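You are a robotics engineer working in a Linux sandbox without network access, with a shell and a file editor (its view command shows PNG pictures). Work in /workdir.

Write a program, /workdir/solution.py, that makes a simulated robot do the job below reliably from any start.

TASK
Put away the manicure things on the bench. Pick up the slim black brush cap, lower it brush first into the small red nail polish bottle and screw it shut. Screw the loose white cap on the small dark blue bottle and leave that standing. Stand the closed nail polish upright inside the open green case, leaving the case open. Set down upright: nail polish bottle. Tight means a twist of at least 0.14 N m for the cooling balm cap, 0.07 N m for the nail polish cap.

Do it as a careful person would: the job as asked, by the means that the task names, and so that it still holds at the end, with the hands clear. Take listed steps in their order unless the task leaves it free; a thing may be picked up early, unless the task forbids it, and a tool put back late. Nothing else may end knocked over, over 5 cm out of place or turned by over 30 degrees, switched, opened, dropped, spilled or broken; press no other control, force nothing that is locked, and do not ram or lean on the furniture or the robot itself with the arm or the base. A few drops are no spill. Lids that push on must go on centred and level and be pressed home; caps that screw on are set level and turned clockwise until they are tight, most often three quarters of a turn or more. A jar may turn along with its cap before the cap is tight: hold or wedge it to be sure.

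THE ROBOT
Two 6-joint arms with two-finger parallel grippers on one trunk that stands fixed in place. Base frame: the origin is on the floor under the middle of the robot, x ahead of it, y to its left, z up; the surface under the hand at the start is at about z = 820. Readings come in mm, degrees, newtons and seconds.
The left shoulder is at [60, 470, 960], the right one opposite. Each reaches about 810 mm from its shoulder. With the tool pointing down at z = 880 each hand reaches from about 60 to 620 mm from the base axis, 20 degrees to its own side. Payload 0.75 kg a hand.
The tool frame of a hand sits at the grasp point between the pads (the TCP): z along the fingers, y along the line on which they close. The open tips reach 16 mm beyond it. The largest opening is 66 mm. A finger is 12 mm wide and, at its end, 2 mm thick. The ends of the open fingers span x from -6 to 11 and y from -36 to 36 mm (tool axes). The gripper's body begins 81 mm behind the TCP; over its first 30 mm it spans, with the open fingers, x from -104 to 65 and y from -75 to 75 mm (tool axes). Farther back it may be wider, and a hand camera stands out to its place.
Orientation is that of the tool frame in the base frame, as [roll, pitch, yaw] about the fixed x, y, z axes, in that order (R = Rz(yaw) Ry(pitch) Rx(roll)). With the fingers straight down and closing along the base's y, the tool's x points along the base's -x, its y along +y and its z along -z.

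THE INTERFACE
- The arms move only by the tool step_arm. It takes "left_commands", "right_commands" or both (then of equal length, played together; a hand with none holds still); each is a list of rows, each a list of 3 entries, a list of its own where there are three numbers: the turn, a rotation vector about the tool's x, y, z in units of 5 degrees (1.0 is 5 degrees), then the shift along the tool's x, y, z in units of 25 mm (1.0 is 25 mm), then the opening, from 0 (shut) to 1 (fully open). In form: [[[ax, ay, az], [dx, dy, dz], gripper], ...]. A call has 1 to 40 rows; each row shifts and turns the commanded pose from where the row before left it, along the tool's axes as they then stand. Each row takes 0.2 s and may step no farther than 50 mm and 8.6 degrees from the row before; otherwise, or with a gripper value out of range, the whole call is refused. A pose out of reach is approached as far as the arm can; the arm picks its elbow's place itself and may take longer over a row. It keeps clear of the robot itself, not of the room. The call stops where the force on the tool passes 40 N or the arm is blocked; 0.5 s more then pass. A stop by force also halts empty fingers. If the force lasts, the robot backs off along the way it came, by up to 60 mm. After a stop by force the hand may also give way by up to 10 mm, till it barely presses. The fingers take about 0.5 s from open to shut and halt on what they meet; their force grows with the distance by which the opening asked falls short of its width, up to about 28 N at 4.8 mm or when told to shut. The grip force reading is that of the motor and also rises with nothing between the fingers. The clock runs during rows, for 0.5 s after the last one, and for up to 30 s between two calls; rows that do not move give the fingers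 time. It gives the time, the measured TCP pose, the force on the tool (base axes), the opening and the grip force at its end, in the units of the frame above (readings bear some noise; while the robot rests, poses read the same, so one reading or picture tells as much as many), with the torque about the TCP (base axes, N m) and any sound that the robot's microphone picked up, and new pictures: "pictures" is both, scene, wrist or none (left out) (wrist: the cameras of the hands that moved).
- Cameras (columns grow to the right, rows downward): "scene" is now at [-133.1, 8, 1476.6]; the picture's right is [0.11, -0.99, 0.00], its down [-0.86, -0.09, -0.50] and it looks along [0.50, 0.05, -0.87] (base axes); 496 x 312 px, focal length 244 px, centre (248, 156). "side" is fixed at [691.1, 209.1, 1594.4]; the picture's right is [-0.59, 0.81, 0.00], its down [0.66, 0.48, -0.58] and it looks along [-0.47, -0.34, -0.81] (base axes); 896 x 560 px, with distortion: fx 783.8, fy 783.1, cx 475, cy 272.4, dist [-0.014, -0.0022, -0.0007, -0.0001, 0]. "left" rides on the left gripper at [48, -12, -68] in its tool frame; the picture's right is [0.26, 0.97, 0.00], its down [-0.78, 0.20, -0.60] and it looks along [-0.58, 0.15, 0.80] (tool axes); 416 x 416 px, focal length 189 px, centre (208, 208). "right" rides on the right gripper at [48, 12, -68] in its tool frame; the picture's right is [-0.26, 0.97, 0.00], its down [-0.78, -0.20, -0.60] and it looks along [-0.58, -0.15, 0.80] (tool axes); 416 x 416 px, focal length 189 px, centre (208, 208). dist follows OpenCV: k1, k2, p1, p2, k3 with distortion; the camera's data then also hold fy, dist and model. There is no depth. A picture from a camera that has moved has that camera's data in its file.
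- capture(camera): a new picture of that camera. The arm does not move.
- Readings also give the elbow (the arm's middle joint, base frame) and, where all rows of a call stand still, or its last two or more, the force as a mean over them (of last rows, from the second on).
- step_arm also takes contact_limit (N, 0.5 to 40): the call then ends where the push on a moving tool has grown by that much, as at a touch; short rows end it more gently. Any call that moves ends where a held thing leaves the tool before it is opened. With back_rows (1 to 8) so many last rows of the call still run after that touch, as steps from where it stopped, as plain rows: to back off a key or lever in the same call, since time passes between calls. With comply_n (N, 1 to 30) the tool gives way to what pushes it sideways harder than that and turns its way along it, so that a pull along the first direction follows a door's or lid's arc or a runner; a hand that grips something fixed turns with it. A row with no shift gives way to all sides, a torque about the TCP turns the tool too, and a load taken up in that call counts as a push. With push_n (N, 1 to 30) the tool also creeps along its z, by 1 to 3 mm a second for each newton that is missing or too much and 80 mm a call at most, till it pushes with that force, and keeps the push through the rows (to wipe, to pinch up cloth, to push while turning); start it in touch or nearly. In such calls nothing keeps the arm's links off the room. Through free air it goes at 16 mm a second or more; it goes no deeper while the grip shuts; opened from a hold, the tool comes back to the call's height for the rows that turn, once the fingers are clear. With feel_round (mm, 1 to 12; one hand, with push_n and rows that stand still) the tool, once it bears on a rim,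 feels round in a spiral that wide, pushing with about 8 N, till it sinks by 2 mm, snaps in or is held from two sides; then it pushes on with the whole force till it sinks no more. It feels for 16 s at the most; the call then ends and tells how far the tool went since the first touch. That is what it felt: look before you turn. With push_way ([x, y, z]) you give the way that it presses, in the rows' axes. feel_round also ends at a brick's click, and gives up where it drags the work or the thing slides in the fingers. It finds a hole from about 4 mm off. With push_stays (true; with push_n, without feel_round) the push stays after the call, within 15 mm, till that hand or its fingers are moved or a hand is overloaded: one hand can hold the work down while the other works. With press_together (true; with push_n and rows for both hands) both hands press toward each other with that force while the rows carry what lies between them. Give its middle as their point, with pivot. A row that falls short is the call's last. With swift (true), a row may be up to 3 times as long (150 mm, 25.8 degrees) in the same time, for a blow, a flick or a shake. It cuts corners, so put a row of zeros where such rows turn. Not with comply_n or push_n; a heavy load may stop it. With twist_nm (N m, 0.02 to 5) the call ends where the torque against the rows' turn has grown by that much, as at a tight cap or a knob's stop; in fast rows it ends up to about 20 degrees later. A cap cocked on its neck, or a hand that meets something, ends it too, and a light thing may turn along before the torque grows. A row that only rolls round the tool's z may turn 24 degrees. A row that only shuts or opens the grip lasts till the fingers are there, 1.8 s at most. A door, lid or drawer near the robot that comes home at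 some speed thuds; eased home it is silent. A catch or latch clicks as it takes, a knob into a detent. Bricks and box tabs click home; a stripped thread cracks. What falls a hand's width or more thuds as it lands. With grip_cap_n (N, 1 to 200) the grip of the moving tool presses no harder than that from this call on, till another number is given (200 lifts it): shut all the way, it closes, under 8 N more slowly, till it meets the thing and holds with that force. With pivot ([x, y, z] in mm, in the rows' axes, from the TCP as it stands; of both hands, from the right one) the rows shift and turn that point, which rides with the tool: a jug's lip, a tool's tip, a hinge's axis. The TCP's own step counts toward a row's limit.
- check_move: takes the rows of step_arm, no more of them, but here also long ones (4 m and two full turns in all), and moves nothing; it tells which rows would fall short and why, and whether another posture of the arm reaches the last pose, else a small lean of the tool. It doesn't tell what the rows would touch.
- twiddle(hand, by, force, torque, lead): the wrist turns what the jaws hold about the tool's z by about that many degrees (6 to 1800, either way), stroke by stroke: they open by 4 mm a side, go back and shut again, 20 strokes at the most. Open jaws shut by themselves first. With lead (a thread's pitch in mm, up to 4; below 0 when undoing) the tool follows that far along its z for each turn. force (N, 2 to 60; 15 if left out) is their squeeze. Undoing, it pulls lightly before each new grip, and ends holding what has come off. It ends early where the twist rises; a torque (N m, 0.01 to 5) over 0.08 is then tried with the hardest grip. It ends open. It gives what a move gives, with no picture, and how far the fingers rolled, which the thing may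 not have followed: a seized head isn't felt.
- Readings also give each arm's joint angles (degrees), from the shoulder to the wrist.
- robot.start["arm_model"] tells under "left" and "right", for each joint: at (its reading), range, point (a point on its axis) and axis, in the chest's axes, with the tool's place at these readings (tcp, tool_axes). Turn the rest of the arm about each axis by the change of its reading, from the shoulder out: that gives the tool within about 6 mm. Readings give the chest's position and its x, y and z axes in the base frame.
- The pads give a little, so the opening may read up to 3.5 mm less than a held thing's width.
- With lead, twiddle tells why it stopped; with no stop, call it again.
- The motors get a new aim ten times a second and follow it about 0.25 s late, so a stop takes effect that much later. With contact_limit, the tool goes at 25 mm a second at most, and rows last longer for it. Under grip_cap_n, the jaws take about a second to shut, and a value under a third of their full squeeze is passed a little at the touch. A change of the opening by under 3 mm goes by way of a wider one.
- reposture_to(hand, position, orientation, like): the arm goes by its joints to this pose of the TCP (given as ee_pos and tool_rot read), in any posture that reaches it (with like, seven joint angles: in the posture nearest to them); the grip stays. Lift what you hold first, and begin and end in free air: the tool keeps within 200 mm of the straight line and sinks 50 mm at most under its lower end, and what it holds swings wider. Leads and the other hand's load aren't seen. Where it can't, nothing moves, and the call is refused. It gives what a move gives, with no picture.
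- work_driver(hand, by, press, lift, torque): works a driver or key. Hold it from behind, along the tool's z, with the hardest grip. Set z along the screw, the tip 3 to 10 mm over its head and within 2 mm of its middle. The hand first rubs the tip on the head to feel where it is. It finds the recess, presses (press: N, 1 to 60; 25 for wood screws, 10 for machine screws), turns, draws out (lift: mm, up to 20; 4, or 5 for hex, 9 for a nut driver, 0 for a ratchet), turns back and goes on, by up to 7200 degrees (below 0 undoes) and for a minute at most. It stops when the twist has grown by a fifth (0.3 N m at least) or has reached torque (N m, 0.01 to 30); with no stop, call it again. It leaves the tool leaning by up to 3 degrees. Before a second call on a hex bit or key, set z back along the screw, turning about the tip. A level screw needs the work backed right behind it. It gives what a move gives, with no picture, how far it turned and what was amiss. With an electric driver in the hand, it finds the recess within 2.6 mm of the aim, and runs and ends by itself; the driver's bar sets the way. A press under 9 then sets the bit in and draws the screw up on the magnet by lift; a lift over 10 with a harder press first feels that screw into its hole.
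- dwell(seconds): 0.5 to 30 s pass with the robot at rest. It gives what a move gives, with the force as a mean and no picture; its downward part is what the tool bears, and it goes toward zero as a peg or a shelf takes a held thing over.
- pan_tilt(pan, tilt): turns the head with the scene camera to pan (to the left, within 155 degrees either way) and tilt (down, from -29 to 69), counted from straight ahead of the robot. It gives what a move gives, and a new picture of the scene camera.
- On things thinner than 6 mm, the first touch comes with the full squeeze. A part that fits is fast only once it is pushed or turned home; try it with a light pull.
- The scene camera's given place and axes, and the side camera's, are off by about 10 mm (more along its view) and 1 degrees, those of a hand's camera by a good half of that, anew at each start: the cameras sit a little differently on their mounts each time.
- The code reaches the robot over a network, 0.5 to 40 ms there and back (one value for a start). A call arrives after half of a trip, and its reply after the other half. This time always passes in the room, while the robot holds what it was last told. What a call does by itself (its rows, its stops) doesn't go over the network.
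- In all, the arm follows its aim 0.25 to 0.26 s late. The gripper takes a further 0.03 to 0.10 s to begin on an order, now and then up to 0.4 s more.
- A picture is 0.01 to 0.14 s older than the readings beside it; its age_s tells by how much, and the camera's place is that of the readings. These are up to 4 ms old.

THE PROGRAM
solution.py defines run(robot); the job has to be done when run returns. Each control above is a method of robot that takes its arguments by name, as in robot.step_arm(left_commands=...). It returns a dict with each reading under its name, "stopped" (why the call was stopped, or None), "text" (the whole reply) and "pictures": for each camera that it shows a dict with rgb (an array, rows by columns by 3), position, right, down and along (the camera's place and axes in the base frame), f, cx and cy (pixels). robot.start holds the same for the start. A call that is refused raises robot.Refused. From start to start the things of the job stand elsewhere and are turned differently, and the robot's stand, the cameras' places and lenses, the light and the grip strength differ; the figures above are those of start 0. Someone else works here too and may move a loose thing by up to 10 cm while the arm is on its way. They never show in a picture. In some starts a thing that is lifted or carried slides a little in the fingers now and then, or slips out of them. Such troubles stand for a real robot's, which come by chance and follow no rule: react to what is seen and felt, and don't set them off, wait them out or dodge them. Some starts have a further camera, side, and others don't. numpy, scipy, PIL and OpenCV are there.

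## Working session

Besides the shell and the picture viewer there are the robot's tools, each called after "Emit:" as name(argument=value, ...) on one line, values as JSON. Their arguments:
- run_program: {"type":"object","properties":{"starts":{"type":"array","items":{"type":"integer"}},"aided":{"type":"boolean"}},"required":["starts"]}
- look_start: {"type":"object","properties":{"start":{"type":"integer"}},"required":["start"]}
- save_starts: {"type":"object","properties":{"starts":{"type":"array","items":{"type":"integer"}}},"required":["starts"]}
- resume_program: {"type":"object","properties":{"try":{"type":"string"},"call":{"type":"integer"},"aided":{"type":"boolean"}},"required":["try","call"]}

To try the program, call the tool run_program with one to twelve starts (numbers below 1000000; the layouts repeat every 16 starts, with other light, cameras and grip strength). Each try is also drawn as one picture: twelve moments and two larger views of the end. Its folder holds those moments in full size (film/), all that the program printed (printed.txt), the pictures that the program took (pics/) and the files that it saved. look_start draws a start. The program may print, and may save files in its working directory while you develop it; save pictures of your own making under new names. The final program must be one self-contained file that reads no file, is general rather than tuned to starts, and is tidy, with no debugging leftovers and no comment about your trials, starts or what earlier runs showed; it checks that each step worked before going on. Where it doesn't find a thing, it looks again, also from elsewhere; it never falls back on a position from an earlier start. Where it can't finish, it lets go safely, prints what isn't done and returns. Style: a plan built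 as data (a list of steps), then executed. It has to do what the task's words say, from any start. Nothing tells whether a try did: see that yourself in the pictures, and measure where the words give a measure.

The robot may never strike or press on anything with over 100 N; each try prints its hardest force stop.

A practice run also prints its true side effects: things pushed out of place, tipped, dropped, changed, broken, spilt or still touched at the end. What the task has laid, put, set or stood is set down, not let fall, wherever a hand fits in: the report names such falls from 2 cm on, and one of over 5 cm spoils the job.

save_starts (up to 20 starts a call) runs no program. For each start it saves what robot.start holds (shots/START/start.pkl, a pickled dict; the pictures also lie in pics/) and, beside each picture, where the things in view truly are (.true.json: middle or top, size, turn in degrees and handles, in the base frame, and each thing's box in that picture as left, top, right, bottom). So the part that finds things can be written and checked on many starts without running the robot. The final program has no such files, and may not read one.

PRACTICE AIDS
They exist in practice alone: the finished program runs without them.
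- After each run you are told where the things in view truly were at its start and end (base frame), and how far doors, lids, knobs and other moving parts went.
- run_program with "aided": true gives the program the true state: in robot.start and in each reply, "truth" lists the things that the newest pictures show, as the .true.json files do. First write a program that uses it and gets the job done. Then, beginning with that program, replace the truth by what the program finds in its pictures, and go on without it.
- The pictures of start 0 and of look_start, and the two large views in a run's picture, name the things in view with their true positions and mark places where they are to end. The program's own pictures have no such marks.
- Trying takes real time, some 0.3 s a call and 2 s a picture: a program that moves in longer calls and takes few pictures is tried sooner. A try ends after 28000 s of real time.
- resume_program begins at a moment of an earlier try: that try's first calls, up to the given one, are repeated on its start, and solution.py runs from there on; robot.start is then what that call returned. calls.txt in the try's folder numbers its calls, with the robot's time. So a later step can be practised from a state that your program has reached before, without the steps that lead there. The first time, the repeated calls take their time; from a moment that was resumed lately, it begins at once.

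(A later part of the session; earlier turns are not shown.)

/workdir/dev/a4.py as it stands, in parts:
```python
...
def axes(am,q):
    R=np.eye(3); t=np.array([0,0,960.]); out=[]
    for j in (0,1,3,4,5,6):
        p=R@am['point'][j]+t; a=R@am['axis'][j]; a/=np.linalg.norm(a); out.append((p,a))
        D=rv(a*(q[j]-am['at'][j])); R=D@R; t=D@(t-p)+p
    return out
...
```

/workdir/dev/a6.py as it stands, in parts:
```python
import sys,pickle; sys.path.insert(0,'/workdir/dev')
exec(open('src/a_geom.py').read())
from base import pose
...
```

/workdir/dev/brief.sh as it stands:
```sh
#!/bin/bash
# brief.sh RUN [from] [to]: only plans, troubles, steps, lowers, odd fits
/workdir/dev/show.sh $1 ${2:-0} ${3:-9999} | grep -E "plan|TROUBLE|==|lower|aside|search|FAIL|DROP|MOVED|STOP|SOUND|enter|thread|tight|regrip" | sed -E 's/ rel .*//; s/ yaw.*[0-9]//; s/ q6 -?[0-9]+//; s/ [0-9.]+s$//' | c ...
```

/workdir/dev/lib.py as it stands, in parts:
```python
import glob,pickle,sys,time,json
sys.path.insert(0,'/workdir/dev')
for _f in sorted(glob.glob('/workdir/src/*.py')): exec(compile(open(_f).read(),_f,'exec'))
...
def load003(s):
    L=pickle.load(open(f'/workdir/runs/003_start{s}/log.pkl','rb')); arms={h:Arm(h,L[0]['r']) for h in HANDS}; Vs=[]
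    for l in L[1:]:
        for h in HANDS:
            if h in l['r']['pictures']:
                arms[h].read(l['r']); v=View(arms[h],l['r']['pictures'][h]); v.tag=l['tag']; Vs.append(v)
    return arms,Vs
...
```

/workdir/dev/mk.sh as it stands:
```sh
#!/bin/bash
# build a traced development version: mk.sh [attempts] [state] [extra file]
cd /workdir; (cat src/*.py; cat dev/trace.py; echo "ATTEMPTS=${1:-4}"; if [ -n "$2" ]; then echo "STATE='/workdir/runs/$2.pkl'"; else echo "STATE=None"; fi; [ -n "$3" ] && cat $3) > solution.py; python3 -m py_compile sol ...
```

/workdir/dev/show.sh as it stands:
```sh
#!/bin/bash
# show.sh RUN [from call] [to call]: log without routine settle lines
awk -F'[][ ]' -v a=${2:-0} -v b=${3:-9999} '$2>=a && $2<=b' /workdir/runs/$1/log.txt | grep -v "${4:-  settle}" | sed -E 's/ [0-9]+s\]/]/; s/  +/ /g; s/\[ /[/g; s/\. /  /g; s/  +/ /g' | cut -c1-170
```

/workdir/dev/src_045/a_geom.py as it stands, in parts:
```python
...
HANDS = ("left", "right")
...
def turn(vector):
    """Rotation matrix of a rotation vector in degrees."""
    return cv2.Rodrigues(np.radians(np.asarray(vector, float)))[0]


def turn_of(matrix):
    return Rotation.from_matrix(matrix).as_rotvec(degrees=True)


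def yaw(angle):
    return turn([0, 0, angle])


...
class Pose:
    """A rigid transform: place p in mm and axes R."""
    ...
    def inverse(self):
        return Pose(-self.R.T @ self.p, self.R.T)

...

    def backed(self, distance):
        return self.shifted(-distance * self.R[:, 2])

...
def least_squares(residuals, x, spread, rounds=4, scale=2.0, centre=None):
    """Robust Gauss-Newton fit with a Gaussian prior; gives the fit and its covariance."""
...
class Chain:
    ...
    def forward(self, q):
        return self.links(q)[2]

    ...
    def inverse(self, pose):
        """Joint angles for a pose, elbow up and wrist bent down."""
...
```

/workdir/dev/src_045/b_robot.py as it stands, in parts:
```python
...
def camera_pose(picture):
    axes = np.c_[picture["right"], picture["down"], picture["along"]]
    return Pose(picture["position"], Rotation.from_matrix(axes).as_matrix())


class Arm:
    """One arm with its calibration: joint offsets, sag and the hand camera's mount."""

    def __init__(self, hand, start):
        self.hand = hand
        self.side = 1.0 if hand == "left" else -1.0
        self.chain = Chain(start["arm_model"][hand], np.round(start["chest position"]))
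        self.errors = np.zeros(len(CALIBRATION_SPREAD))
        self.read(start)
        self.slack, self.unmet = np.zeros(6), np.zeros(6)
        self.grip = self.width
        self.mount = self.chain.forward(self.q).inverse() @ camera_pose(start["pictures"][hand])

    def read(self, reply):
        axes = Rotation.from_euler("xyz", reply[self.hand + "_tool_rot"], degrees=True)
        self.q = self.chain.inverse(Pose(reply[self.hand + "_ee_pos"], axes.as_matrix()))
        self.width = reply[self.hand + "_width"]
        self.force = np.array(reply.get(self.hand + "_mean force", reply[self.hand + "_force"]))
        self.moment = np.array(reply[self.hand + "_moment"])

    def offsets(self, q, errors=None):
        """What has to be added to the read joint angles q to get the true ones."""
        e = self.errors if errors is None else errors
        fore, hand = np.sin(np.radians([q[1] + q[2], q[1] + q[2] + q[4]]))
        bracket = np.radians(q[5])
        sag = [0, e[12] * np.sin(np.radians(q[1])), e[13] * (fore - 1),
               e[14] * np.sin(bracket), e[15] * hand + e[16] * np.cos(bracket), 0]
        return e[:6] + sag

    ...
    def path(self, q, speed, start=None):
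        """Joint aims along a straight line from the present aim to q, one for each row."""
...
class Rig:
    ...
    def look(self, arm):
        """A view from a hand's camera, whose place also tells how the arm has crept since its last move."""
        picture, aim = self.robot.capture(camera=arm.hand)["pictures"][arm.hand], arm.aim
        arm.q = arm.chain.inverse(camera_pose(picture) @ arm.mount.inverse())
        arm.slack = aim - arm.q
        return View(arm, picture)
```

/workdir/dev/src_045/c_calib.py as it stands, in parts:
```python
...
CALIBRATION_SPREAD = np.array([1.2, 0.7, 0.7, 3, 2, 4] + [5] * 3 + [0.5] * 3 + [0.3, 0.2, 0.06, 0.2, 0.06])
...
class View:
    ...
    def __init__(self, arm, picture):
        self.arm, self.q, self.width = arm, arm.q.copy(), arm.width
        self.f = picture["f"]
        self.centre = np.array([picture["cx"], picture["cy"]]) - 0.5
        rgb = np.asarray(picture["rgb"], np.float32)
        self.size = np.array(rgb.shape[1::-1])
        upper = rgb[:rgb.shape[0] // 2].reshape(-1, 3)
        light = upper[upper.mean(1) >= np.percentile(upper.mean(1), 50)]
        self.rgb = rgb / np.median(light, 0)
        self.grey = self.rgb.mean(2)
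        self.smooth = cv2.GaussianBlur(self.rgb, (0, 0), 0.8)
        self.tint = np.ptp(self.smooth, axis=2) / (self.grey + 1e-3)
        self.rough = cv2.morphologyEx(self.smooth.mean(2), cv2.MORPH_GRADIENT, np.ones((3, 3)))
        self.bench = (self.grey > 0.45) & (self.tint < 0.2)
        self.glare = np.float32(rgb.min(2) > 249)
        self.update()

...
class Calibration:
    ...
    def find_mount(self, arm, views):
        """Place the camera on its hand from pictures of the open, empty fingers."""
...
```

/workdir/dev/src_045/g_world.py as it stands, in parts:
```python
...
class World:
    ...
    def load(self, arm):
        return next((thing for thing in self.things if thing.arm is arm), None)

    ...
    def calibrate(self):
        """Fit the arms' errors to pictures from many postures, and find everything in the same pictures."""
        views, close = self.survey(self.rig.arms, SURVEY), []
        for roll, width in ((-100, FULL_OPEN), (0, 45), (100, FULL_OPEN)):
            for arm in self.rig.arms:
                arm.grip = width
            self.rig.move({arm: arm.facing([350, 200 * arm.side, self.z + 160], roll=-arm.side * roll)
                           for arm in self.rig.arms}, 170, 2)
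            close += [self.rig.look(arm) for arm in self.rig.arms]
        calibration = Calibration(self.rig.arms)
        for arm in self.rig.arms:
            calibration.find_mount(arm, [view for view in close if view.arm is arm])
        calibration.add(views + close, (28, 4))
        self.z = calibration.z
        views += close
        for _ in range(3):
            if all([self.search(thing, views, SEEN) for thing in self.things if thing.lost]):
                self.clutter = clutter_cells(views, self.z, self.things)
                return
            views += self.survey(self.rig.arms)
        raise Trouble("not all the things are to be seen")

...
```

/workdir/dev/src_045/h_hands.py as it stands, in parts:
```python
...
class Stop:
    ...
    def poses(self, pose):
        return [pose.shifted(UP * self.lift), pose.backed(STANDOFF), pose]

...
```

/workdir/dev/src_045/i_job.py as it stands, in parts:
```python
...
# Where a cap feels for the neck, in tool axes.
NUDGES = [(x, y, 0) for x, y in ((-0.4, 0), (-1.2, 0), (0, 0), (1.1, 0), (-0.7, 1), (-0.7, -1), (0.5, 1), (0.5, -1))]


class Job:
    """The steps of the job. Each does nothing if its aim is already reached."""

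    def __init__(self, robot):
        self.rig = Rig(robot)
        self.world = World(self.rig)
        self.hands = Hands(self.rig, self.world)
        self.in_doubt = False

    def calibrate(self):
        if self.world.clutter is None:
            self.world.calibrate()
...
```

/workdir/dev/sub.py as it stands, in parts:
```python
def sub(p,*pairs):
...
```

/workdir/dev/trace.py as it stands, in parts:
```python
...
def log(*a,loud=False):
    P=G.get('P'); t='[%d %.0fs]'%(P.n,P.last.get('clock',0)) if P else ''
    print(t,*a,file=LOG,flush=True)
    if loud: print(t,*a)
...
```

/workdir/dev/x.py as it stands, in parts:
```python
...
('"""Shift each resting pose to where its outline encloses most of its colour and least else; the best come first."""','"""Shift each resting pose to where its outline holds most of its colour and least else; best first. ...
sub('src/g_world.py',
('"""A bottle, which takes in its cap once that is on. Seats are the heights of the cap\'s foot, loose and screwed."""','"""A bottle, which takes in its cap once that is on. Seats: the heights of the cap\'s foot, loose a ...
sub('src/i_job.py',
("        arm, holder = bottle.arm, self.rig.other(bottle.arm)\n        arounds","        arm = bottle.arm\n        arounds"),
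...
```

```bash
cd /workdir; cat dev/sub.py dev/sum.sh; grep -h "enter" runs/0{36,37,38,39,40,41,42}*/log.txt | grep " b " | awk '{print $4}' | sort | uniq -c; grep -h "enter" runs/0{36,37,38,39,40,41,42}*/log.txt | grep " n " | awk '{print $4}' | sort | uniq -c
```

```text
def sub(p,*pairs):
    p='/workdir/'+p; s=open(p).read()
    for a,b in pairs:
        if isinstance(a,tuple):
            i=s.index(a[0]); j=s.index(a[1],i) if a[1] else len(s); s=s[:i]+b+s[j:]
        else:
            assert a in s,(p,a); s=s.replace(a,b)
    open(p,'w').write(s)
#!/bin/bash
# sum.sh RUNGLOB: one block per run: turns of the caps, entries, torques, troubles
for d in /workdir/runs/$1; do python3 - $d <<'PY'
import sys,re
L=open(sys.argv[1]+'/log.txt').read().split('\n'); out=[]
for k,(a,b,c) in enumerate((('lower the brush','screw the brush','set the nail polish down'),('put the white','screw the white','leave the blue'))):
    r=[]
    for w in (a,b,c):
        m=[l for l in L if '== ' in l and w in l and 'rel' in l]
        v=m[-1].split('rel')[1].split()[k] if m else '-'
        r.append(None if v=='-' else float(v))
    if None not in r: out.append('turn %d+%d'%((r[1]-r[0])%360,(r[2]-r[1]+30)%360-30))
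T=[]
for l in L:
    if '  tight' in l:
        t=list(map(int,l.split(' w')[1].split('[')[0].split()[1:])); T.append('%s n%d T%.0f'%(l.split()[3][0],len(t),sum(t[-6:])/6))
print(sys.argv[1].split('/')[-1],*out,'|',*T,'| enter',''.join(l.split()[3][0] for l in L if '  enter' in l),'lower',''.join(l.split()[3][0] for l in L if '  lower' in l),'regrip',sum('regrip' in l for l in L),'minfit',min(re.findall(r'fit (\d\.\d\d)','\n'.join(L)) or ['-']),*[l.split(']')[0].split()[0]+']'+l.split(':')[-1][:40] for l in L if 'TROUBLE' in l or 'MOVED' in l or 'SOUND' in l or 'STOP' in l])
PY
done
     29 False
     24 True
     23 True
```

```bash
cd /workdir; cat > /tmp/e.py <<'EOF'
import sys; sys.path.insert(0,'/workdir/dev')
from sub import sub
sub('src/a_geom.py',('''    def backed(self, distance):''','''    def nudged(self, change):
        """This pose shifted and turned on the spot by the six numbers of a change."""
        return Pose(self.p + change[:3], turn(change[3:]) @ self.R)

    def backed(self, distance):'''))
sub('src/b_robot.py',
('''    """One arm with its calibration: joint offsets, sag and the hand camera's mount."""''',
 '''    """One arm with its calibration: the pose readings' bias, joint offsets, sag and the hand camera's mount."""'''),
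('''        self.errors = np.zeros(len(CALIBRATION_SPREAD))
''','''        self.bias, self.errors = np.zeros(6), np.zeros(len(CALIBRATION_SPREAD))
'''),
('''        self.mount = self.chain.forward(self.q).inverse() @ camera_pose''','''        self.mount = self.reading.inverse() @ camera_pose'''),
('''        self.q = self.chain.inverse(Pose(reply[self.hand + "_ee_pos"], axes.as_matrix()))
''','''        self.reading = Pose(reply[self.hand + "_ee_pos"], axes.as_matrix())
        self.q = self.chain.inverse(self.reading.nudged(self.bias))
'''),
('''    def offsets(self, q, errors=None):''','''    def joints_by(self, camera):
        """The joint readings that a picture's given camera pose stands for."""
        return self.chain.inverse(camera @ self.mount.inverse())

    def align(self, views):
        """Fit the bias and the mount, so that the readings agree with the views' given camera poses."""
        def misfit(x):
            gaps = [(view.reading.nudged(x[:6]) @ self.mount.nudged(x[6:])).inverse() @ view.given for view in views]
            return np.concatenate([np.r_[gap.p / 0.15, turn_of(gap.R) / 0.04] for gap in gaps])

        x = least_squares(misfit, np.zeros(12), np.repeat([1, 0.1, 1.5, 0.15], 3))[0]
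        self.bias, self.mount = x[:6], self.mount.nudged(x[6:])
        for view in views:
            view.q = self.joints_by(view.given)

    def offsets(self, q, errors=None):'''),
('''        e = self.errors if errors is None else errors
        return Pose(self.mount.p + e[6:9], turn(e[9:12]) @ self.mount.R)''','''        return self.mount.nudged((self.errors if errors is None else errors)[6:12])'''),
('''        arm.q = arm.chain.inverse(camera_pose(picture) @ arm.mount.inverse())''','''        arm.q = arm.joints_by(camera_pose(picture))'''))
sub('src/c_calib.py',('''        self.f = picture["f"]
''','''        self.reading, self.given, self.f = arm.reading, camera_pose(picture), picture["f"]
'''))
sub('src/g_world.py',('''        for arm in self.rig.arms:
            calibration.find_mount(''','''        for arm in self.rig.arms:
            arm.align([view for view in views + close if view.arm is arm])
            calibration.find_mount('''))
sub('src/i_job.py',(('NUDGES = ','\n\n\nclass Job'),'''NUDGES = [np.zeros(3)] * 2 + [1.1 * yaw(angle)[:, 0] for angle in (180, 0, 120, 300, 240, 60)]'''))
EOF
python3 /tmp/e.py; cat > dev/a65.py <<'EOF'
exec(open('/workdir/dev/lib.py').read())
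for s in (0,6,10,12,14):
    L=pickle.load(open(f'/workdir/runs/003_start{s}/log.pkl','rb')); arms,Vs=load003(s)
    if s==0: print([v.tag for v in Vs if v.arm.hand=='left'])
    for h in HANDS:
        a=arms[h]; mine=[v for v in Vs if v.arm is a]
        def gaps():
            D=[]
            for v in mine:
                d=v.reading.nudged(a.bias).inverse()@v.given@a.mount.inverse(); D.append(np.r_[d.p,turn_of(d.R)])
            return abs(np.array(D)).max(0)
        g=gaps(); tags=[v.tag for v in mine]
        use=[v for v in mine if 'survey' in str(v.tag)][:5]+[v for v in mine if 'roll' in str(v.tag)][::2][:3]
        a.align(use); print(s,h,len(use),g[:3],'->',gaps(),a.mount.p)
EOF
python3 dev/a65.py
```

```text
['survey', 'survey', 'survey', 'survey', 'survey', 'survey', 'roll', 'roll', 'roll', 'roll', 'roll', 'roll', 'misc', 'misc', 'misc', 'misc', 'misc', 'misc', 'misc', 'misc', 'misc', 'misc', 'misc', 'misc', 'misc', 'misc', 'misc', 'misc']
0 left 8 [2.45 1.42 0.49] -> [0.28 0.32 0.44 0.09 0.06 0.06] [ 47.64 -12.54 -67.55]
0 right 8 [0.81 0.79 0.44] -> [0.49 0.43 0.27 0.05 0.05 0.05] [ 47.56  12.59 -68.41]
6 left 8 [1.39 1.99 0.33] -> [0.65 0.26 0.33 0.08 0.05 0.05] [ 47.56 -12.62 -67.39]
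6 right 8 [1.52 0.62 0.33] -> [0.2  0.19 0.27 0.04 0.06 0.05] [ 47.54  12.58 -67.85]
10 left 8 [1.54 1.01 0.38] -> [0.27 0.37 0.31 0.07 0.06 0.07] [ 47.44 -12.63 -67.72]
10 right 8 [0.83 0.83 0.32] -> [0.41 0.38 0.34 0.07 0.04 0.04] [ 47.74  12.61 -67.89]
12 left 8 [0.99 1.19 0.56] -> [0.31 0.29 0.21 0.08 0.05 0.07] [ 49.78 -13.23 -65.8 ]
12 right 8 [0.64 0.66 0.32] -> [0.34 0.27 0.26 0.07 0.06 0.07] [ 47.4   12.62 -68.2 ]
14 left 8 [2.44 1.44 0.48] -> [0.46 0.41 0.43 0.08 0.06 0.06] [ 47.61 -12.6  -68.25]
14 right 8 [1.26 0.95 0.6 ] -> [0.28 0.37 0.33 0.09 0.06 0.05] [ 47.67  12.5  -67.79]
```

```bash
cd /workdir; dev/mk.sh 20
```

```text
(no output)
```

Emit:
run_program(starts=[97,33,40,43,48,103], aided=true)

```text
start 97: the program ran to its end; ended at 403 s after 296 calls; force stops 0; side effects: none; picture: runs/048_start97/film.png
truly, at the start (base frame, mm): nail polish bottle middle [363.0, -170.0, 837.0], turned -97.0 degrees; cooling balm bottle middle [465.0, 43.0, 854.0], turned 151.0 degrees; travel soap case top [366.0, 170.0, 823.0], turned 77.0 degrees; travel soap case lid middle [315.0, 181.0, 887.0], turned to 120.0 degrees (shut 0.0, open 140.0); travel soap case middle [366.0, 170.0, 838.0], turned 77.0 degrees; cooling balm cap middle [390.0, 0.0, 829.0], turned -90.0 degrees; nail polish cap middle [450.0, -200.0, 850.0], turned -90.0 degrees; hand soap pump middle [604.0, 250.0, 975.0], slid to -0.0 (shut 0.0, open 12.0); hand soap bottle middle [615.0, 250.0, 886.0], turned -90.0 degrees; mouthwash cap middle [605.0, 370.0, 982.0], turned -90.0 degrees; mouthwash bottle middle [605.0, 370.0, 904.0], turned -90.0 degrees; lipstick cap middle [590.0, -270.0, 871.0], turned -90.0 degrees; makeup sponge middle [605.0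, -200.0, 834.0]; lipstick middle [590.0, -270.0, 853.0], turned -90.0 degrees; nail tip stand middle [690.0, 155.0, 833.0], turned -90.0 degrees; middle bench drawer middle [510.0, 149.0, 669.0], slid to 0.0 (shut 0.0, open 400.0)
truly, at the end (base frame, mm): nail polish bottle middle [370.0, 168.0, 841.0], turned -87.0 degrees; cooling balm bottle middle [465.0, 43.0, 854.0], turned -147.0 degrees; travel soap case top [366.0, 170.0, 823.0], turned 77.0 degrees; travel soap case lid middle [316.0, 181.0, 887.0], turned to 120.1 degrees (shut 0.0, open 140.0); nail polish cap middle [370.0, 168.0, 862.0], turned -80.0 degrees; travel soap case middle [366.0, 170.0, 838.0], turned 77.0 degrees; mouthwash cap middle [605.0, 370.0, 982.0], turned -90.0 degrees; mouthwash bottle middle [605.0, 370.0, 904.0], turned -90.0 degrees; hand soap pump middle [604.0, 250.0, 975.0], slid to -0.0 (shut 0.0, open 12.0); towel tongs middle [572.0, -455.0, 828.0], turned -90.0 degrees; lipstick cap middle [590.0, -270.0, 871.0], turned -90.0 degrees; lipstick middle [590.0, -270.0, 853.0], turned -90.0 degrees; sprung arm of the tongs middle [599.0, -470.0, 828.0], turned to 12.0 degrees (shut 0.0, open 12.0); toothbrush middle [575.0, 534.0, 827.0], turned -86.0 degrees; hand soap bottle middle [615.0, 250.0, 886.0], turned -90.0 degrees; cooling balm cap middle [465.0, 43.0, 882.0], turned -38.0 degrees
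truly, parts that move: travel soap case lid turns from 0 (shut) to 140 (open) degrees: 120 at the start, 120 to 120.1 on the way, 120.1 at the end; hand soap pump slides from 0 (shut) to 12 (open) mm: -0 at the start, -0 to -0 on the way, -0 at the end; middle bench drawer slides from 0 (shut) to 400 (open) mm: 0 at the start, 0 to 0 on the way, 0 at the end; sprung arm of the tongs turns from 0 (shut) to 12 (open) degrees: 12 at the start, 12 to 12 on the way, 12 at the end; right bench drawer slides from 0 (shut) to 400 (open) mm: 0 at the start, 0 to 0 on the way, 0 at the end; toothbrush key slides from 0 (shut) to 3 (open) mm: -0 at the start, -0 to -0 on the way, -0 at the end; wax warmer dial turns from 0 (shut) to 180 (open) degrees: 0 at the start, 0 to 0 on the way, 0 at the end
The job is done.

start 33: the program ran to its end; ended at 505 s after 367 calls; force stops 0; side effects: none; picture: runs/048_start33/film.png
truly, at the start (base frame, mm): nail polish bottle middle [363.0, -170.0, 837.0], turned -97.0 degrees; cooling balm bottle middle [465.0, 43.0, 854.0], turned 151.0 degrees; travel soap case top [366.0, 170.0, 823.0], turned 77.0 degrees; travel soap case lid middle [315.0, 181.0, 887.0], turned to 120.0 degrees (shut 0.0, open 140.0); travel soap case middle [366.0, 170.0, 838.0], turned 77.0 degrees; nail polish cap middle [450.0, -200.0, 850.0], turned -90.0 degrees; cooling balm cap middle [390.0, 0.0, 829.0], turned -90.0 degrees; hand soap pump middle [604.0, 250.0, 975.0], slid to -0.0 (shut 0.0, open 12.0); lipstick cap middle [590.0, -270.0, 871.0], turned -90.0 degrees; hand soap bottle middle [615.0, 250.0, 886.0], turned -90.0 degrees; makeup sponge middle [605.0, -200.0, 834.0]; lipstick middle [590.0, -270.0,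 853.0], turned -90.0 degrees; mouthwash cap middle [605.0, 370.0, 982.0], turned -90.0 degrees; wax pot middle [640.0, -72.0, 864.0], turned -110.0 degrees; mouthwash bottle middle [605.0, 370.0, 904.0], turned -90.0 degrees; middle bench drawer middle [510.0, 149.0, 669.0], slid to 0.0 (shut 0.0, open 400.0)
truly, at the end (base frame, mm): nail polish bottle middle [370.0, 169.0, 841.0], turned -141.0 degrees; cooling balm bottle middle [465.0, 43.0, 854.0], turned -119.0 degrees; travel soap case top [366.0, 170.0, 823.0], turned 77.0 degrees; travel soap case lid middle [316.0, 181.0, 887.0], turned to 120.1 degrees (shut 0.0, open 140.0); nail polish cap middle [370.0, 169.0, 862.0], turned -133.0 degrees; travel soap case middle [366.0, 170.0, 838.0], turned 77.0 degrees; mouthwash cap middle [605.0, 370.0, 982.0], turned -90.0 degrees; mouthwash bottle middle [605.0, 370.0, 904.0], turned -90.0 degrees; hand soap pump middle [604.0, 250.0, 975.0], slid to -0.0 (shut 0.0, open 12.0); towel tongs middle [572.0, -455.0, 828.0], turned -90.0 degrees; lipstick cap middle [590.0, -270.0, 871.0], turned -90.0 degrees; lipstick middle [590.0, -270.0, 853.0], turned -90.0 degrees; sprung arm of the tongs middle [599.0, -470.0, 828.0], turned to 12.0 degrees (shut 0.0, open 12.0); toothbrush middle [575.0, 534.0, 827.0], turned -86.0 degrees; hand soap bottle middle [615.0, 250.0, 886.0], turned -90.0 degrees; cooling balm cap middle [465.0, 43.0, 882.0], turned 17.0 degrees
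truly, parts that move: travel soap case lid turns from 0 (shut) to 140 (open) degrees: 120 at the start, 120 to 120.1 on the way, 120.1 at the end; hand soap pump slides from 0 (shut) to 12 (open) mm: -0 at the start, -0 to -0 on the way, -0 at the end; middle bench drawer slides from 0 (shut) to 400 (open) mm: 0 at the start, 0 to 0 on the way, 0 at the end; sprung arm of the tongs turns from 0 (shut) to 12 (open) degrees: 12 at the start, 12 to 12 on the way, 12 at the end; toothbrush key slides from 0 (shut) to 3 (open) mm: -0 at the start, -0 to -0 on the way, -0 at the end; right bench drawer slides from 0 (shut) to 400 (open) mm: 0 at the start, 0 to 0 on the way, 0 at the end; wax warmer dial turns from 0 (shut) to 180 (open) degrees: 0 at the start, 0 to 0 on the way, 0 at the end
Could not set the nail polish down: a move was stopped in row 12 (right hand): the held thing left the tool; the commanded pose is now the measured one.
The job is done.

start 40: the program ran to its end; ended at 405 s after 286 calls; force stops 0; side effects: none; picture: runs/048_start40/film.png
truly, at the start (base frame, mm): nail polish bottle middle [448.0, -132.0, 837.0], turned -64.0 degrees; cooling balm bottle middle [385.0, -86.0, 854.0], turned -59.0 degrees; travel soap case top [372.0, 301.0, 823.0], turned -117.0 degrees; cooling balm cap middle [340.0, 0.0, 829.0], turned -90.0 degrees; nail polish cap middle [400.0, -200.0, 850.0], turned -90.0 degrees; travel soap case lid middle [418.0, 277.0, 887.0], turned to 120.0 degrees (shut 0.0, open 140.0); travel soap case middle [372.0, 301.0, 838.0], turned -117.0 degrees; hand soap pump middle [554.0, 250.0, 975.0], slid to -0.0 (shut 0.0, open 12.0); lipstick cap middle [540.0, -270.0, 871.0], turned -90.0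 degrees; hand soap bottle middle [565.0, 250.0, 886.0], turned -90.0 degrees; makeup sponge middle [555.0, -200.0, 834.0]; lipstick middle [540.0, -270.0, 853.0], turned -90.0 degrees; mouthwash cap middle [555.0, 370.0, 982.0], turned -90.0 degrees; wax pot middle [590.0, -72.0, 864.0], turned -110.0 degrees; mouthwash bottle middle [555.0, 370.0, 904.0], turned -90.0 degrees; gel nail tip middle [640.0, 117.0, 849.0], turned -90.0 degrees
truly, at the end (base frame, mm): nail polish bottle middle [373.0, 301.0, 841.0], turned -165.0 degrees; cooling balm bottle middle [388.0, -85.0, 854.0], turned 65.0 degrees; travel soap case top [373.0, 301.0, 823.0], turned -117.0 degrees; nail polish cap middle [373.0, 301.0, 862.0], turned -30.0 degrees; travel soap case lid middle [419.0, 277.0, 887.0], turned to 120.1 degrees (shut 0.0, open 140.0); travel soap case middle [373.0, 301.0, 838.0], turned -117.0 degrees; mouthwash cap middle [555.0, 370.0, 982.0], turned -90.0 degrees; mouthwash bottle middle [555.0, 370.0, 904.0], turned -90.0 degrees; hand soap pump middle [554.0, 250.0, 975.0], slid to -0.0 (shut 0.0, open 12.0); lipstick cap middle [540.0, -270.0, 871.0], turned -90.0 degrees; towel tongs middle [522.0, -455.0, 828.0], turned -90.0 degrees; lipstick middle [540.0, -270.0, 853.0], turned -90.0 degrees; cooling balm cap middle [388.0, -85.0, 882.0], turned 50.0 degrees; hand soap bottle middle [565.0, 250.0, 886.0], turned -90.0 degrees; sprung arm of the tongs middle [548.0, -470.0, 828.0], turned to 12.0 degrees (shut 0.0, open 12.0); toothbrush middle [525.0, 534.0, 827.0], turned -86.0 degrees
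truly, parts that move: travel soap case lid turns from 0 (shut) to 140 (open) degrees: 120 at the start, 120 to 120.1 on the way, 120.1 at the end; hand soap pump slides from 0 (shut) to 12 (open) mm: -0 at the start, -0 to -0 on the way, -0 at the end; sprung arm of the tongs turns from 0 (shut) to 12 (open) degrees: 12 at the start, 12 to 12 on the way, 12 at the end; toothbrush key slides from 0 (shut) to 3 (open) mm: -0 at the start, -0 to -0 on the way, -0 at the end; wax warmer dial turns from 0 (shut) to 180 (open) degrees: 0 at the start, 0 to 0 on the way, 0 at the end; right bench drawer slides from 0 (shut) to 400 (open) mm: 0 at the start, 0 to 0 on the way, 0 at the end; middle bench drawer slides from 0 (shut) to 400 (open) mm: 0 at the start, 0 to 0 on the way, 0 at the end
Could not make room for the nail polish: the nail polish has swung in the fingers.
The job is done.

start 43: the program ran to its end; ended at 406 s after 297 calls; force stops 0; side effects: none; picture: runs/048_start43/film.png
truly, at the start (base frame, mm): nail polish bottle middle [451.0, -138.0, 837.0], turned 150.0 degrees; cooling balm bottle middle [520.0, -59.0, 854.0], turned 14.0 degrees; travel soap case top [399.0, 128.0, 823.0], turned -104.0 degrees; travel soap case lid middle [449.0, 115.0, 887.0], turned to 120.0 degrees (shut 0.0, open 140.0); travel soap case middle [399.0, 128.0, 838.0], turned -104.0 degrees; nail polish cap middle [450.0, -250.0, 850.0], turned -90.0 degrees; cooling balm cap middle [390.0, -50.0, 829.0], turned -90.0 degrees; hand soap pump middle [604.0, 200.0, 975.0], slid to -0.0 (shut 0.0, open 12.0); hand soap bottle middle [615.0, 200.0, 886.0], turned -90.0 degrees; lipstick cap middle [590.0, -320.0, 871.0], turned -90.0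 degrees; makeup sponge middle [605.0, -250.0, 834.0]; lipstick middle [590.0, -320.0, 853.0], turned -90.0 degrees; mouthwash bottle middle [605.0, 320.0, 904.0], turned -90.0 degrees; wax pot middle [640.0, -122.0, 864.0], turned -110.0 degrees; middle bench drawer middle [510.0, 99.0, 669.0], slid to 0.0 (shut 0.0, open 400.0); nail tip stand middle [690.0, 105.0, 833.0], turned -90.0 degrees
truly, at the end (base frame, mm): nail polish bottle middle [399.0, 127.0, 841.0], turned -136.0 degrees; cooling balm bottle middle [521.0, -59.0, 854.0], turned -111.0 degrees; travel soap case top [400.0, 128.0, 823.0], turned -104.0 degrees; nail polish cap middle [399.0, 127.0, 862.0], turned -31.0 degrees; mouthwash cap middle [605.0, 320.0, 982.0], turned -90.0 degrees; travel soap case middle [400.0, 128.0, 838.0], turned -104.0 degrees; travel soap case lid middle [450.0, 115.0, 887.0], turned to 120.1 degrees (shut 0.0, open 140.0); lipstick cap middle [590.0, -320.0, 871.0], turned -90.0 degrees; mouthwash bottle middle [605.0, 320.0, 904.0], turned -90.0 degrees; lipstick middle [590.0, -320.0, 853.0], turned -90.0 degrees; toothbrush middle [575.0, 484.0, 827.0], turned -86.0 degrees; towel tongs middle [572.0, -505.0, 828.0], turned -90.0 degrees; hand soap pump middle [604.0, 200.0, 975.0], slid to -0.0 (shut 0.0, open 12.0); makeup sponge middle [605.0, -250.0, 834.0]; sprung arm of the tongs middle [599.0, -520.0, 828.0], turned to 12.0 degrees (shut 0.0, open 12.0); hand soap bottle middle [615.0, 200.0, 886.0], turned -90.0 degrees
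truly, parts that move: travel soap case lid turns from 0 (shut) to 140 (open) degrees: 120 at the start, 120 to 120.1 on the way, 120.1 at the end; hand soap pump slides from 0 (shut) to 12 (open) mm: -0 at the start, -0 to -0 on the way, -0 at the end; middle bench drawer slides from 0 (shut) to 400 (open) mm: 0 at the start, 0 to 0 on the way, 0 at the end; sprung arm of the tongs turns from 0 (shut) to 12 (open) degrees: 12 at the start, 12 to 12 on the way, 12 at the end; toothbrush key slides from 0 (shut) to 3 (open) mm: -0 at the start, -0 to -0 on the way, -0 at the end; right bench drawer slides from 0 (shut) to 400 (open) mm: 0 at the start, 0 to 0 on the way, 0 at the end; wax warmer dial turns from 0 (shut) to 180 (open) degrees: 0 at the start, 0 to 0 on the way, 0 at the end
The job is done.

start 48: the program ran to its end; ended at 465 s after 348 calls; force stops 0; side effects: none; picture: runs/048_start48/film.png
truly, at the start (base frame, mm): nail polish bottle middle [462.0, -185.0, 837.0], turned -163.0 degrees; cooling balm bottle middle [430.0, -12.0, 854.0], turned -52.0 degrees; travel soap case top [339.0, 160.0, 823.0], turned 179.0 degrees; nail polish cap middle [400.0, -200.0, 850.0], turned -90.0 degrees; travel soap case lid middle [338.0, 108.0, 887.0], turned to 120.0 degrees (shut 0.0, open 140.0); cooling balm cap middle [340.0, 0.0, 829.0], turned -90.0 degrees; travel soap case middle [339.0, 160.0, 838.0], turned 179.0 degrees; lipstick cap middle [540.0, -270.0, 871.0], turned -90.0 degrees; makeup sponge middle [555.0, -200.0, 834.0]; lipstick middle [540.0, -270.0, 853.0], turned -90.0 degrees; hand soap pump middle [554.0, 250.0, 975.0], slid to -0.0 (shut 0.0, open 12.0); wax pot middle [590.0, -72.0, 864.0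], turned -110.0 degrees; hand soap bottle middle [565.0, 250.0, 886.0], turned -90.0 degrees; face cream lid middle [680.0, -220.0, 866.0], turned -90.0 degrees; mouthwash cap middle [555.0, 370.0, 982.0], turned -90.0 degrees; face cream jar middle [680.0, -220.0, 844.0], turned -90.0 degrees
truly, at the end (base frame, mm): nail polish bottle middle [339.0, 162.0, 841.0], turned -163.0 degrees; cooling balm bottle middle [430.0, -13.0, 854.0], turned -137.0 degrees; travel soap case top [339.0, 160.0, 823.0], turned 179.0 degrees; nail polish cap middle [339.0, 162.0, 862.0], turned -29.0 degrees; mouthwash cap middle [555.0, 370.0, 982.0], turned -90.0 degrees; travel soap case middle [339.0, 160.0, 838.0], turned 179.0 degrees; mouthwash bottle middle [555.0, 370.0, 904.0], turned -90.0 degrees; hand soap pump middle [554.0, 250.0, 975.0], slid to -0.0 (shut 0.0, open 12.0); towel tongs middle [522.0, -455.0, 828.0], turned -90.0 degrees; lipstick cap middle [540.0, -270.0, 871.0], turned -90.0 degrees; travel soap case lid middle [338.0, 108.0, 887.0], turned to 120.1 degrees (shut 0.0, open 140.0); lipstick middle [540.0, -270.0, 853.0], turned -90.0 degrees; sprung arm of the tongs middle [549.0, -470.0, 828.0], turned to 12.0 degrees (shut 0.0, open 12.0); hand soap bottle middle [565.0, 250.0, 886.0], turned -90.0 degrees; toothbrush middle [525.0, 534.0, 827.0], turned -86.0 degrees; makeup sponge middle [555.0, -200.0, 834.0]
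truly, parts that move: travel soap case lid turns from 0 (shut) to 140 (open) degrees: 120 at the start, 120 to 120.1 on the way, 120.1 at the end; hand soap pump slides from 0 (shut) to 12 (open) mm: -0 at the start, -0 to -0 on the way, -0 at the end; sprung arm of the tongs turns from 0 (shut) to 12 (open) degrees: 12 at the start, 12 to 12 on the way, 12 at the end; toothbrush key slides from 0 (shut) to 3 (open) mm: -0 at the start, -0 to -0 on the way, -0 at the end; straightener arm turns from -9 (shut) to 0 (open) degrees: -9 at the start, -9 to -9 on the way, -9 at the end; wax warmer dial turns from 0 (shut) to 180 (open) degrees: 0 at the start, 0 to 0 on the way, 0 at the end; right bench drawer slides from 0 (shut) to 400 (open) mm: 0 at the start, 0 to 0 on the way, 0 at the end; middle bench drawer slides from 0 (shut) to 400 (open) mm: 0 at the start, 0 to 0 on the way, 0 at the end
The job is done.

start 103: the program ran to its end; ended at 381 s after 271 calls; force stops 0; side effects: none; picture: runs/048_start103/film.png
truly, at the start (base frame, mm): nail polish bottle middle [416.0, -96.0, 837.0], turned -74.0 degrees; cooling balm bottle middle [369.0, 121.0, 854.0], turned 98.0 degrees; travel soap case top [393.0, 254.0, 823.0], turned 38.0 degrees; cooling balm cap middle [340.0, 50.0, 829.0], turned -90.0 degrees; nail polish cap middle [400.0, -150.0, 850.0], turned -90.0 degrees; travel soap case lid middle [361.0, 295.0, 887.0], turned to 120.0 degrees (shut 0.0, open 140.0); hand soap pump middle [554.0, 300.0, 975.0], slid to -0.0 (shut 0.0, open 12.0); mouthwash cap middle [555.0, 420.0, 982.0], turned -90.0 degrees; travel soap case middle [393.0, 254.0, 838.0], turned 38.0 degrees; makeup sponge middle [555.0, -150.0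, 834.0]; lipstick cap middle [540.0, -220.0, 871.0], turned -90.0 degrees; wax pot middle [590.0, -22.0, 864.0], turned -110.0 degrees; lipstick middle [540.0, -220.0, 853.0], turned -90.0 degrees; hand soap bottle middle [565.0, 300.0, 886.0], turned -90.0 degrees; mouthwash bottle middle [555.0, 420.0, 904.0], turned -90.0 degrees; toothbrush key middle [653.0, 335.0, 920.0], slid to -0.0 (shut 0.0, open 3.0)
truly, at the end (base frame, mm): nail polish bottle middle [394.0, 251.0, 841.0], turned 163.0 degrees; cooling balm bottle middle [372.0, 122.0, 854.0], turned -154.0 degrees; travel soap case top [393.0, 254.0, 823.0], turned 38.0 degrees; travel soap case lid middle [361.0, 294.0, 887.0], turned to 120.1 degrees (shut 0.0, open 140.0); nail polish cap middle [394.0, 251.0, 862.0], turned 14.0 degrees; travel soap case middle [393.0, 254.0, 838.0], turned 38.0 degrees; mouthwash cap middle [555.0, 420.0, 982.0], turned -90.0 degrees; hand soap pump middle [554.0, 300.0, 975.0], slid to -0.0 (shut 0.0, open 12.0); mouthwash bottle middle [555.0, 420.0, 904.0], turned -90.0 degrees; towel tongs middle [522.0, -405.0, 828.0], turned -90.0 degrees; cooling balm cap middle [372.0, 122.0, 882.0], turned -70.0 degrees; hand soap bottle middle [565.0, 300.0, 886.0], turned -90.0 degrees; sprung arm of the tongs middle [549.0, -420.0, 828.0], turned to 12.0 degrees (shut 0.0, open 12.0); lipstick cap middle [540.0, -220.0, 871.0], turned -90.0 degrees; lipstick middle [540.0, -220.0, 853.0], turned -90.0 degrees; toothbrush middle [525.0, 584.0, 827.0], turned -86.0 degrees
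truly, parts that move: travel soap case lid turns from 0 (shut) to 140 (open) degrees: 120 at the start, 120 to 120.1 on the way, 120.1 at the end; hand soap pump slides from 0 (shut) to 12 (open) mm: -0 at the start, -0 to -0 on the way, -0 at the end; toothbrush key slides from 0 (shut) to 3 (open) mm: -0 at the start, -0 to -0 on the way, -0 at the end; sprung arm of the tongs turns from 0 (shut) to 12 (open) degrees: 12 at the start, 12 to 12 on the way, 12 at the end; wax warmer dial turns from 0 (shut) to 180 (open) degrees: 0 at the start, 0 to 0 on the way, 0 at the end; right bench drawer slides from 0 (shut) to 400 (open) mm: 0 at the start, 0 to 0 on the way, 0 at the end; middle bench drawer slides from 0 (shut) to 400 (open) mm: 0 at the start, 0 to 0 on the way, 0 at the end
The job is done.
```

```bash
cd /workdir; dev/sum.sh '048_*'; grep -h "enter" runs/048*/log.txt | sed -E 's/ [0-9]+s\]/]/; s/  +/ /g' | cut -c1-110
```

```text
048_start103 turn 169+11 turn 247+23 | T n14 T26 T n18 T42 | enter TT lower TTTTTT regrip 1 minfit 0.65
048_start33 turn 167+22 turn 247+23 | T n14 T25 T n19 T46 | enter TT lower TTTTTTT regrip 1 minfit 0.50 [123] the held thing left the tool; the comma [123] the held thing left the tool; the comma
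048_start40 turn 164+15 turn 246+24 | T n14 T26 T n18 T48 | enter TT lower TTTTTT regrip 0 minfit 0.57 [36] the nail polish has swung in the finger
048_start43 turn 167+13 turn 249+21 | T n12 T26 T n18 T45 | enter TT lower TTTTTTT regrip 1 minfit 0.40
048_start48 turn 168+12 turn 247+23 | T n26 T25 T n22 T38 | enter TT lower TTTTTTTT regrip 0 minfit 0.59
048_start97 turn 166+15 turn 246+23 | T n13 T26 T n17 T44 | enter TT lower TTTTTTT regrip 1 minfit 0.51
[73] enter True n [0. 0. 0.] at [-1.2 0.6 6.9] r [393. -81.8 81.3] q6 -161 F[5. 4. 6.] w13.8
[169] enter True b [0. 0. 0.] at [-0.1 -0.1 4.1] l [374.2 119.1 81.5] q6 169 F[ 3. -3. 6.] w21.6
[58] enter True n [0. 0. 0.] at [-0. 0.5 6.2] r [ 357.6 -171. 81.6] q6 -168 F[1. 1. 6.] w13.9
[237] enter True b [0. 0. 0.] at [ 0.8 -0.3 4.4] l [425.3 68.8 80.9] q6 171 F[ 13. -13. 3.] w21.2
[83] enter True n [0. 0. 0.] at [-0.5 -0.1 6.1] r [ 335.2 -160.5 81.8] q6 -161 F[0. 1. 6.] w13.8
[171] enter True b [0. 0. 0.] at [0.3 1. 5.6] r [383.6 -91.7 82.7] q6 -161 F[2. 3. 5.] w22.0
[48] enter True n [0. 0. 0.] at [-1.2 0. 5.3] r [ 447.6 -142.1 82.9] q6 -156 F[2. 2. 6.] w14.0
[166] enter True b [0. 0. 0.] at [ 0.1 -0. 4.6] r [ 448.1 -128.8 80.8] q6 -171 F[2. 3. 6.] w21.8
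[84] enter True n [0. 0. 0.] at [-0. -0.2 6.4] r [ 405.4 -128.3 81.4] q6 -165 F[2. 1. 5.] w14.0
[208] enter True b [0. 0. 0.] at [-0.6 -0.3 4.3] r [393.3 -60.3 80.1] q6 -160 F[6. 6. 4.] w21.9
[50] enter True n [0. 0. 0.] at [-0.2 0.9 3.6] r [ 357.9 -172.9 84.3] q6 -169 F[0. 1. 6.] w14.1
[176] enter True b [0. 0. 0.] at [ 0.2 -0.1 3.5] l [446.4 89.7 81.5] q6 167 F[ 10. -10. 3.] w21.7
```

```bash
cd /workdir; dev/show.sh 048_start40 27 70 xxxx | cut -c1-150; echo; W=140 dev/brief.sh 048_start33 110 225; for s in 43 97; do grep -E "fit 0\.[45]" runs/048_start$s/log.txt | cut -c1-150; done
```

```text
[27] fit 0.79 nail polish [446.1 -136.4 0 ] tilt0.0 | err[-0.1 0.1 0.8] tilt0 yaw-64.0 
[28] settle r [441.4 -125 80.2] q6 -66 F[-16 -15 -2.] w44.0 off [1.3 -1.1 -1.3]
[30] settle r [444.8 -132.4 32.5] q6 -65 F[2 4 5.] w44.0 off [0.2 1 0.8]
[31] settle r [445.1 -135.4 22.8] q6 -65 F[1 2 5.] w44.0 off [-0.4 -0.3 -0.1]
[32] grip r [445.2 -136.3 21.7] q6 -65 F[-0 1 5.] w24.2
[34] settle r [444.6 -136.1 46.3] q6 -66 F[15 14 -4.] w24.2 off [-0.6 0.2 -3.4]
[35] travel r [337.4 -160.4 51.5] q6 -21 F[12 13 -4.] w24.1 off [2.3 -0.9 1.8] 0.0s
[36] fit 0.94 nail polish [335.2 -170.9 17.3] tilt41.6 inhand[-4.6 -0.1 14.8] a30.0 w24.1 | err[-0 1.1 0.6] tilt40 yaw-106.0 FAIL
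[36] TROUBLE make room for the nail polish : the nail polish has swung in the fingers
[36] == (from 24) make room for the nail polish rel 344 31
[37] travel r [328 -145.4 66.5] q6 132 F[-6 -12 0.] w24.1 off [0.4 1.6 5.9] 0.1s
[38] fit 0.96 nail polish [335.7 -158 34.1] tilt0.7 inhand[-4.8 0 14.8] a30.0 w24.1 | err[0.5 0.4 1.8] tilt1 yaw120.0 
[39] settle r [327.2 -146.9 44.3] q6 133 F[0 2 4.] w24.1 off [-0.1 0.6 -0.3]
[45] lower True foot 1.0 r [327.6 -147.5 33.6] q6 134 F[-3 -5 3.] w24.1
[46] grip r [327.5 -147.6 33.4] q6 134 F[-2 -5 3.] w44.1
[48] fit 0.93 nail polish [335.6 -161.7 0 ] tilt0.0 | err[0.5 -1.1 0.8] tilt0 yaw121.0 
[48] == (from 36) make room for the nail polish rel 211 31
[48] plan brush cap right lean0 q6 -5 h45 18.0 0.3s
[49] travel r [399.7 -201.3 118.2] q6 -6 F[1 -0 6.] w33.2 off [2 3.3 6.2] 0.1s
[50] fit 0.94 brush cap [397.8 -204.5 0 ] tilt0.0 | err[-0.4 0.1 -0.1] tilt0 yaw-90.0 
[51] settle r [397.1 -204.9 112.3] q6 -5 F[2 0 6.] w33.2 off [-0.7 -0.5 0.3]
[54] settle r [398 -204.7 60.4] q6 -5 F[-12 -8 -0.] w33.2 off [0.3 -0.3 -0.6]
[56] settle r [398 -204.9 51.3] q6 -5 F[6 3 4.] w33.2 off [0.2 -0.4 -0.7]
[57] grip r [398 -205.1 51.2] q6 -5 F[2 1 3.] w13.8
[59] settle r [398.9 -204.4 80.5] q6 -5 F[14 11 -2.] w13.8 off [0.9 0.7 1.3]
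[60] travel r [336.5 -161.9 109.8] q6 -160 F[12 11 -1.] w13.8 off [0.7 -0.4 1.1] 0.2s
[61] fit 0.90 nail polish [334.9 -160 0 ] tilt0.0 | err[-0.3 0.6 0.8] tilt0 yaw121.0 
[62] travel l [176.9 -93.1 58.1] q6 94 F[-1 -4 5.] w65.9 off [3.8 0.1 -11.9] 0.0s
[64] fit 0.62 brush cap [335.9 -161.2 59.5] tilt0.7 inhand[-0.5 -0 -0.8] a0.7 w13.8 | err[0.5 0.1 0.3] tilt1 yaw75.0 
[64] fit 0.93 nail polish [335.1 -160.1 0 ] tilt0.0 | err[-0 0.5 0.8] tilt0 yaw121.0 
[64] pair b [0.7 1.3 -24 ] [-0.5 0.9]
[66] settle r [334.8 -160.7 99.9] q6 -161 F[-10 -11 -1.] w13.8 off [-0.1 -0.3 1.2]

[119] tight True r [362.6 -83 107.1] F[6 6 -0.] w13.7 6 19 9 8 21 13 12 29 15 23 31 31 28 22 [-1.0, 4.0]
[121] == (from 74) tighten the brush cap
[123] STOP stopped in row 12 (right hand): the held thing left the tool; the commanded pose is now the measured one
[123] TROUBLE set the nail polish down : a move was stopped in row 12 (right hand): the held thing left the tool; the commanded pose is now 
[123] == (from 121) set the nail polish down
[146] search True 14 nail polish [381.2 -138.9 13.1] tilt90.0 | err[0.2 -0.4 0.1] tilt92
[146] search True 14 blue bottle [460.3 43.1 0 ] tilt0.0 | err[0.3 0.3 -0.1] tilt0
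[146] search True 14 white cap [384.6 -0.3 0 ] tilt0.0 | err[-0.3 -0.1 -0.3] tilt0
[146] search True 14 green case [361.1 170.2 0 ] tilt0.0 | err[0.2 0.4 0 ] tilt0
[146] == (from 123) find the things
[146] plan nail polish right lean90 h12 18.0
[149] search False 1 nail polish [380.7 -138.6 13.1] tilt90.0 | err[0.1 -0.1 0.1] tilt92
[186] lower True foot 0.7 l [314.8 -7.8 59.9] F[-11 22 -1.] w14.0
[189] == (from 146) right what has fallen
[189] plan blue bottle left lean12 h21 18.0
[212] lower True foot 0.2 l [423.5 70.8 29.7] F[-6 6 2.] w30.7
[215] == (from 189) make room for the blue bottle
[215] plan white cap left lean0 h11 18.0
[186 271s]  fit 0.40 blue bottle [360.  -35.5  62.4] tilt45.9 inhand[-0.7 -0.  -3.9] a3.0 w21.6 | err[-0.4 -1.   0. ] tilt46 yaw-160.0 
[196 280s]  fit 0.51 blue bottle [357.7 -64.4  54.9] tilt45.0 inhand[-1.4  0.  -3.9] a1.3 w21.9 | err[ 0.4  1.3 -0.1] tilt44 yaw56.0 
```

```bash
cd /workdir; python3 -c "
import cv2,numpy as np
a=cv2.imread('runs/048_start40/sheet0.png')[:200]; b=cv2.imread('runs/048_start33/film.png'); print(b.shape)
im=cv2.imread('runs/048_start40/pics/036_right.png') if True else None
import glob; print(sorted(glob.glob('runs/048_start40/pics/*.png'))[20:26])
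cv2.imwrite('v/a.png',a)"
```

```text
(1000, 1280, 3)
['runs/048_start40/pics/032_right.png', 'runs/048_start40/pics/043_right.png', 'runs/048_start40/pics/046_right.png', 'runs/048_start40/pics/057_right.png', 'runs/048_start40/pics/060_right.png', 'runs/048_start40/pics/073_right.png'][ WARN:0@0.071] global loadsave.cpp:275 findDecoder imread_('runs/048_start40/pics/036_right.png'): can't open/read file: check file path/integrity
```

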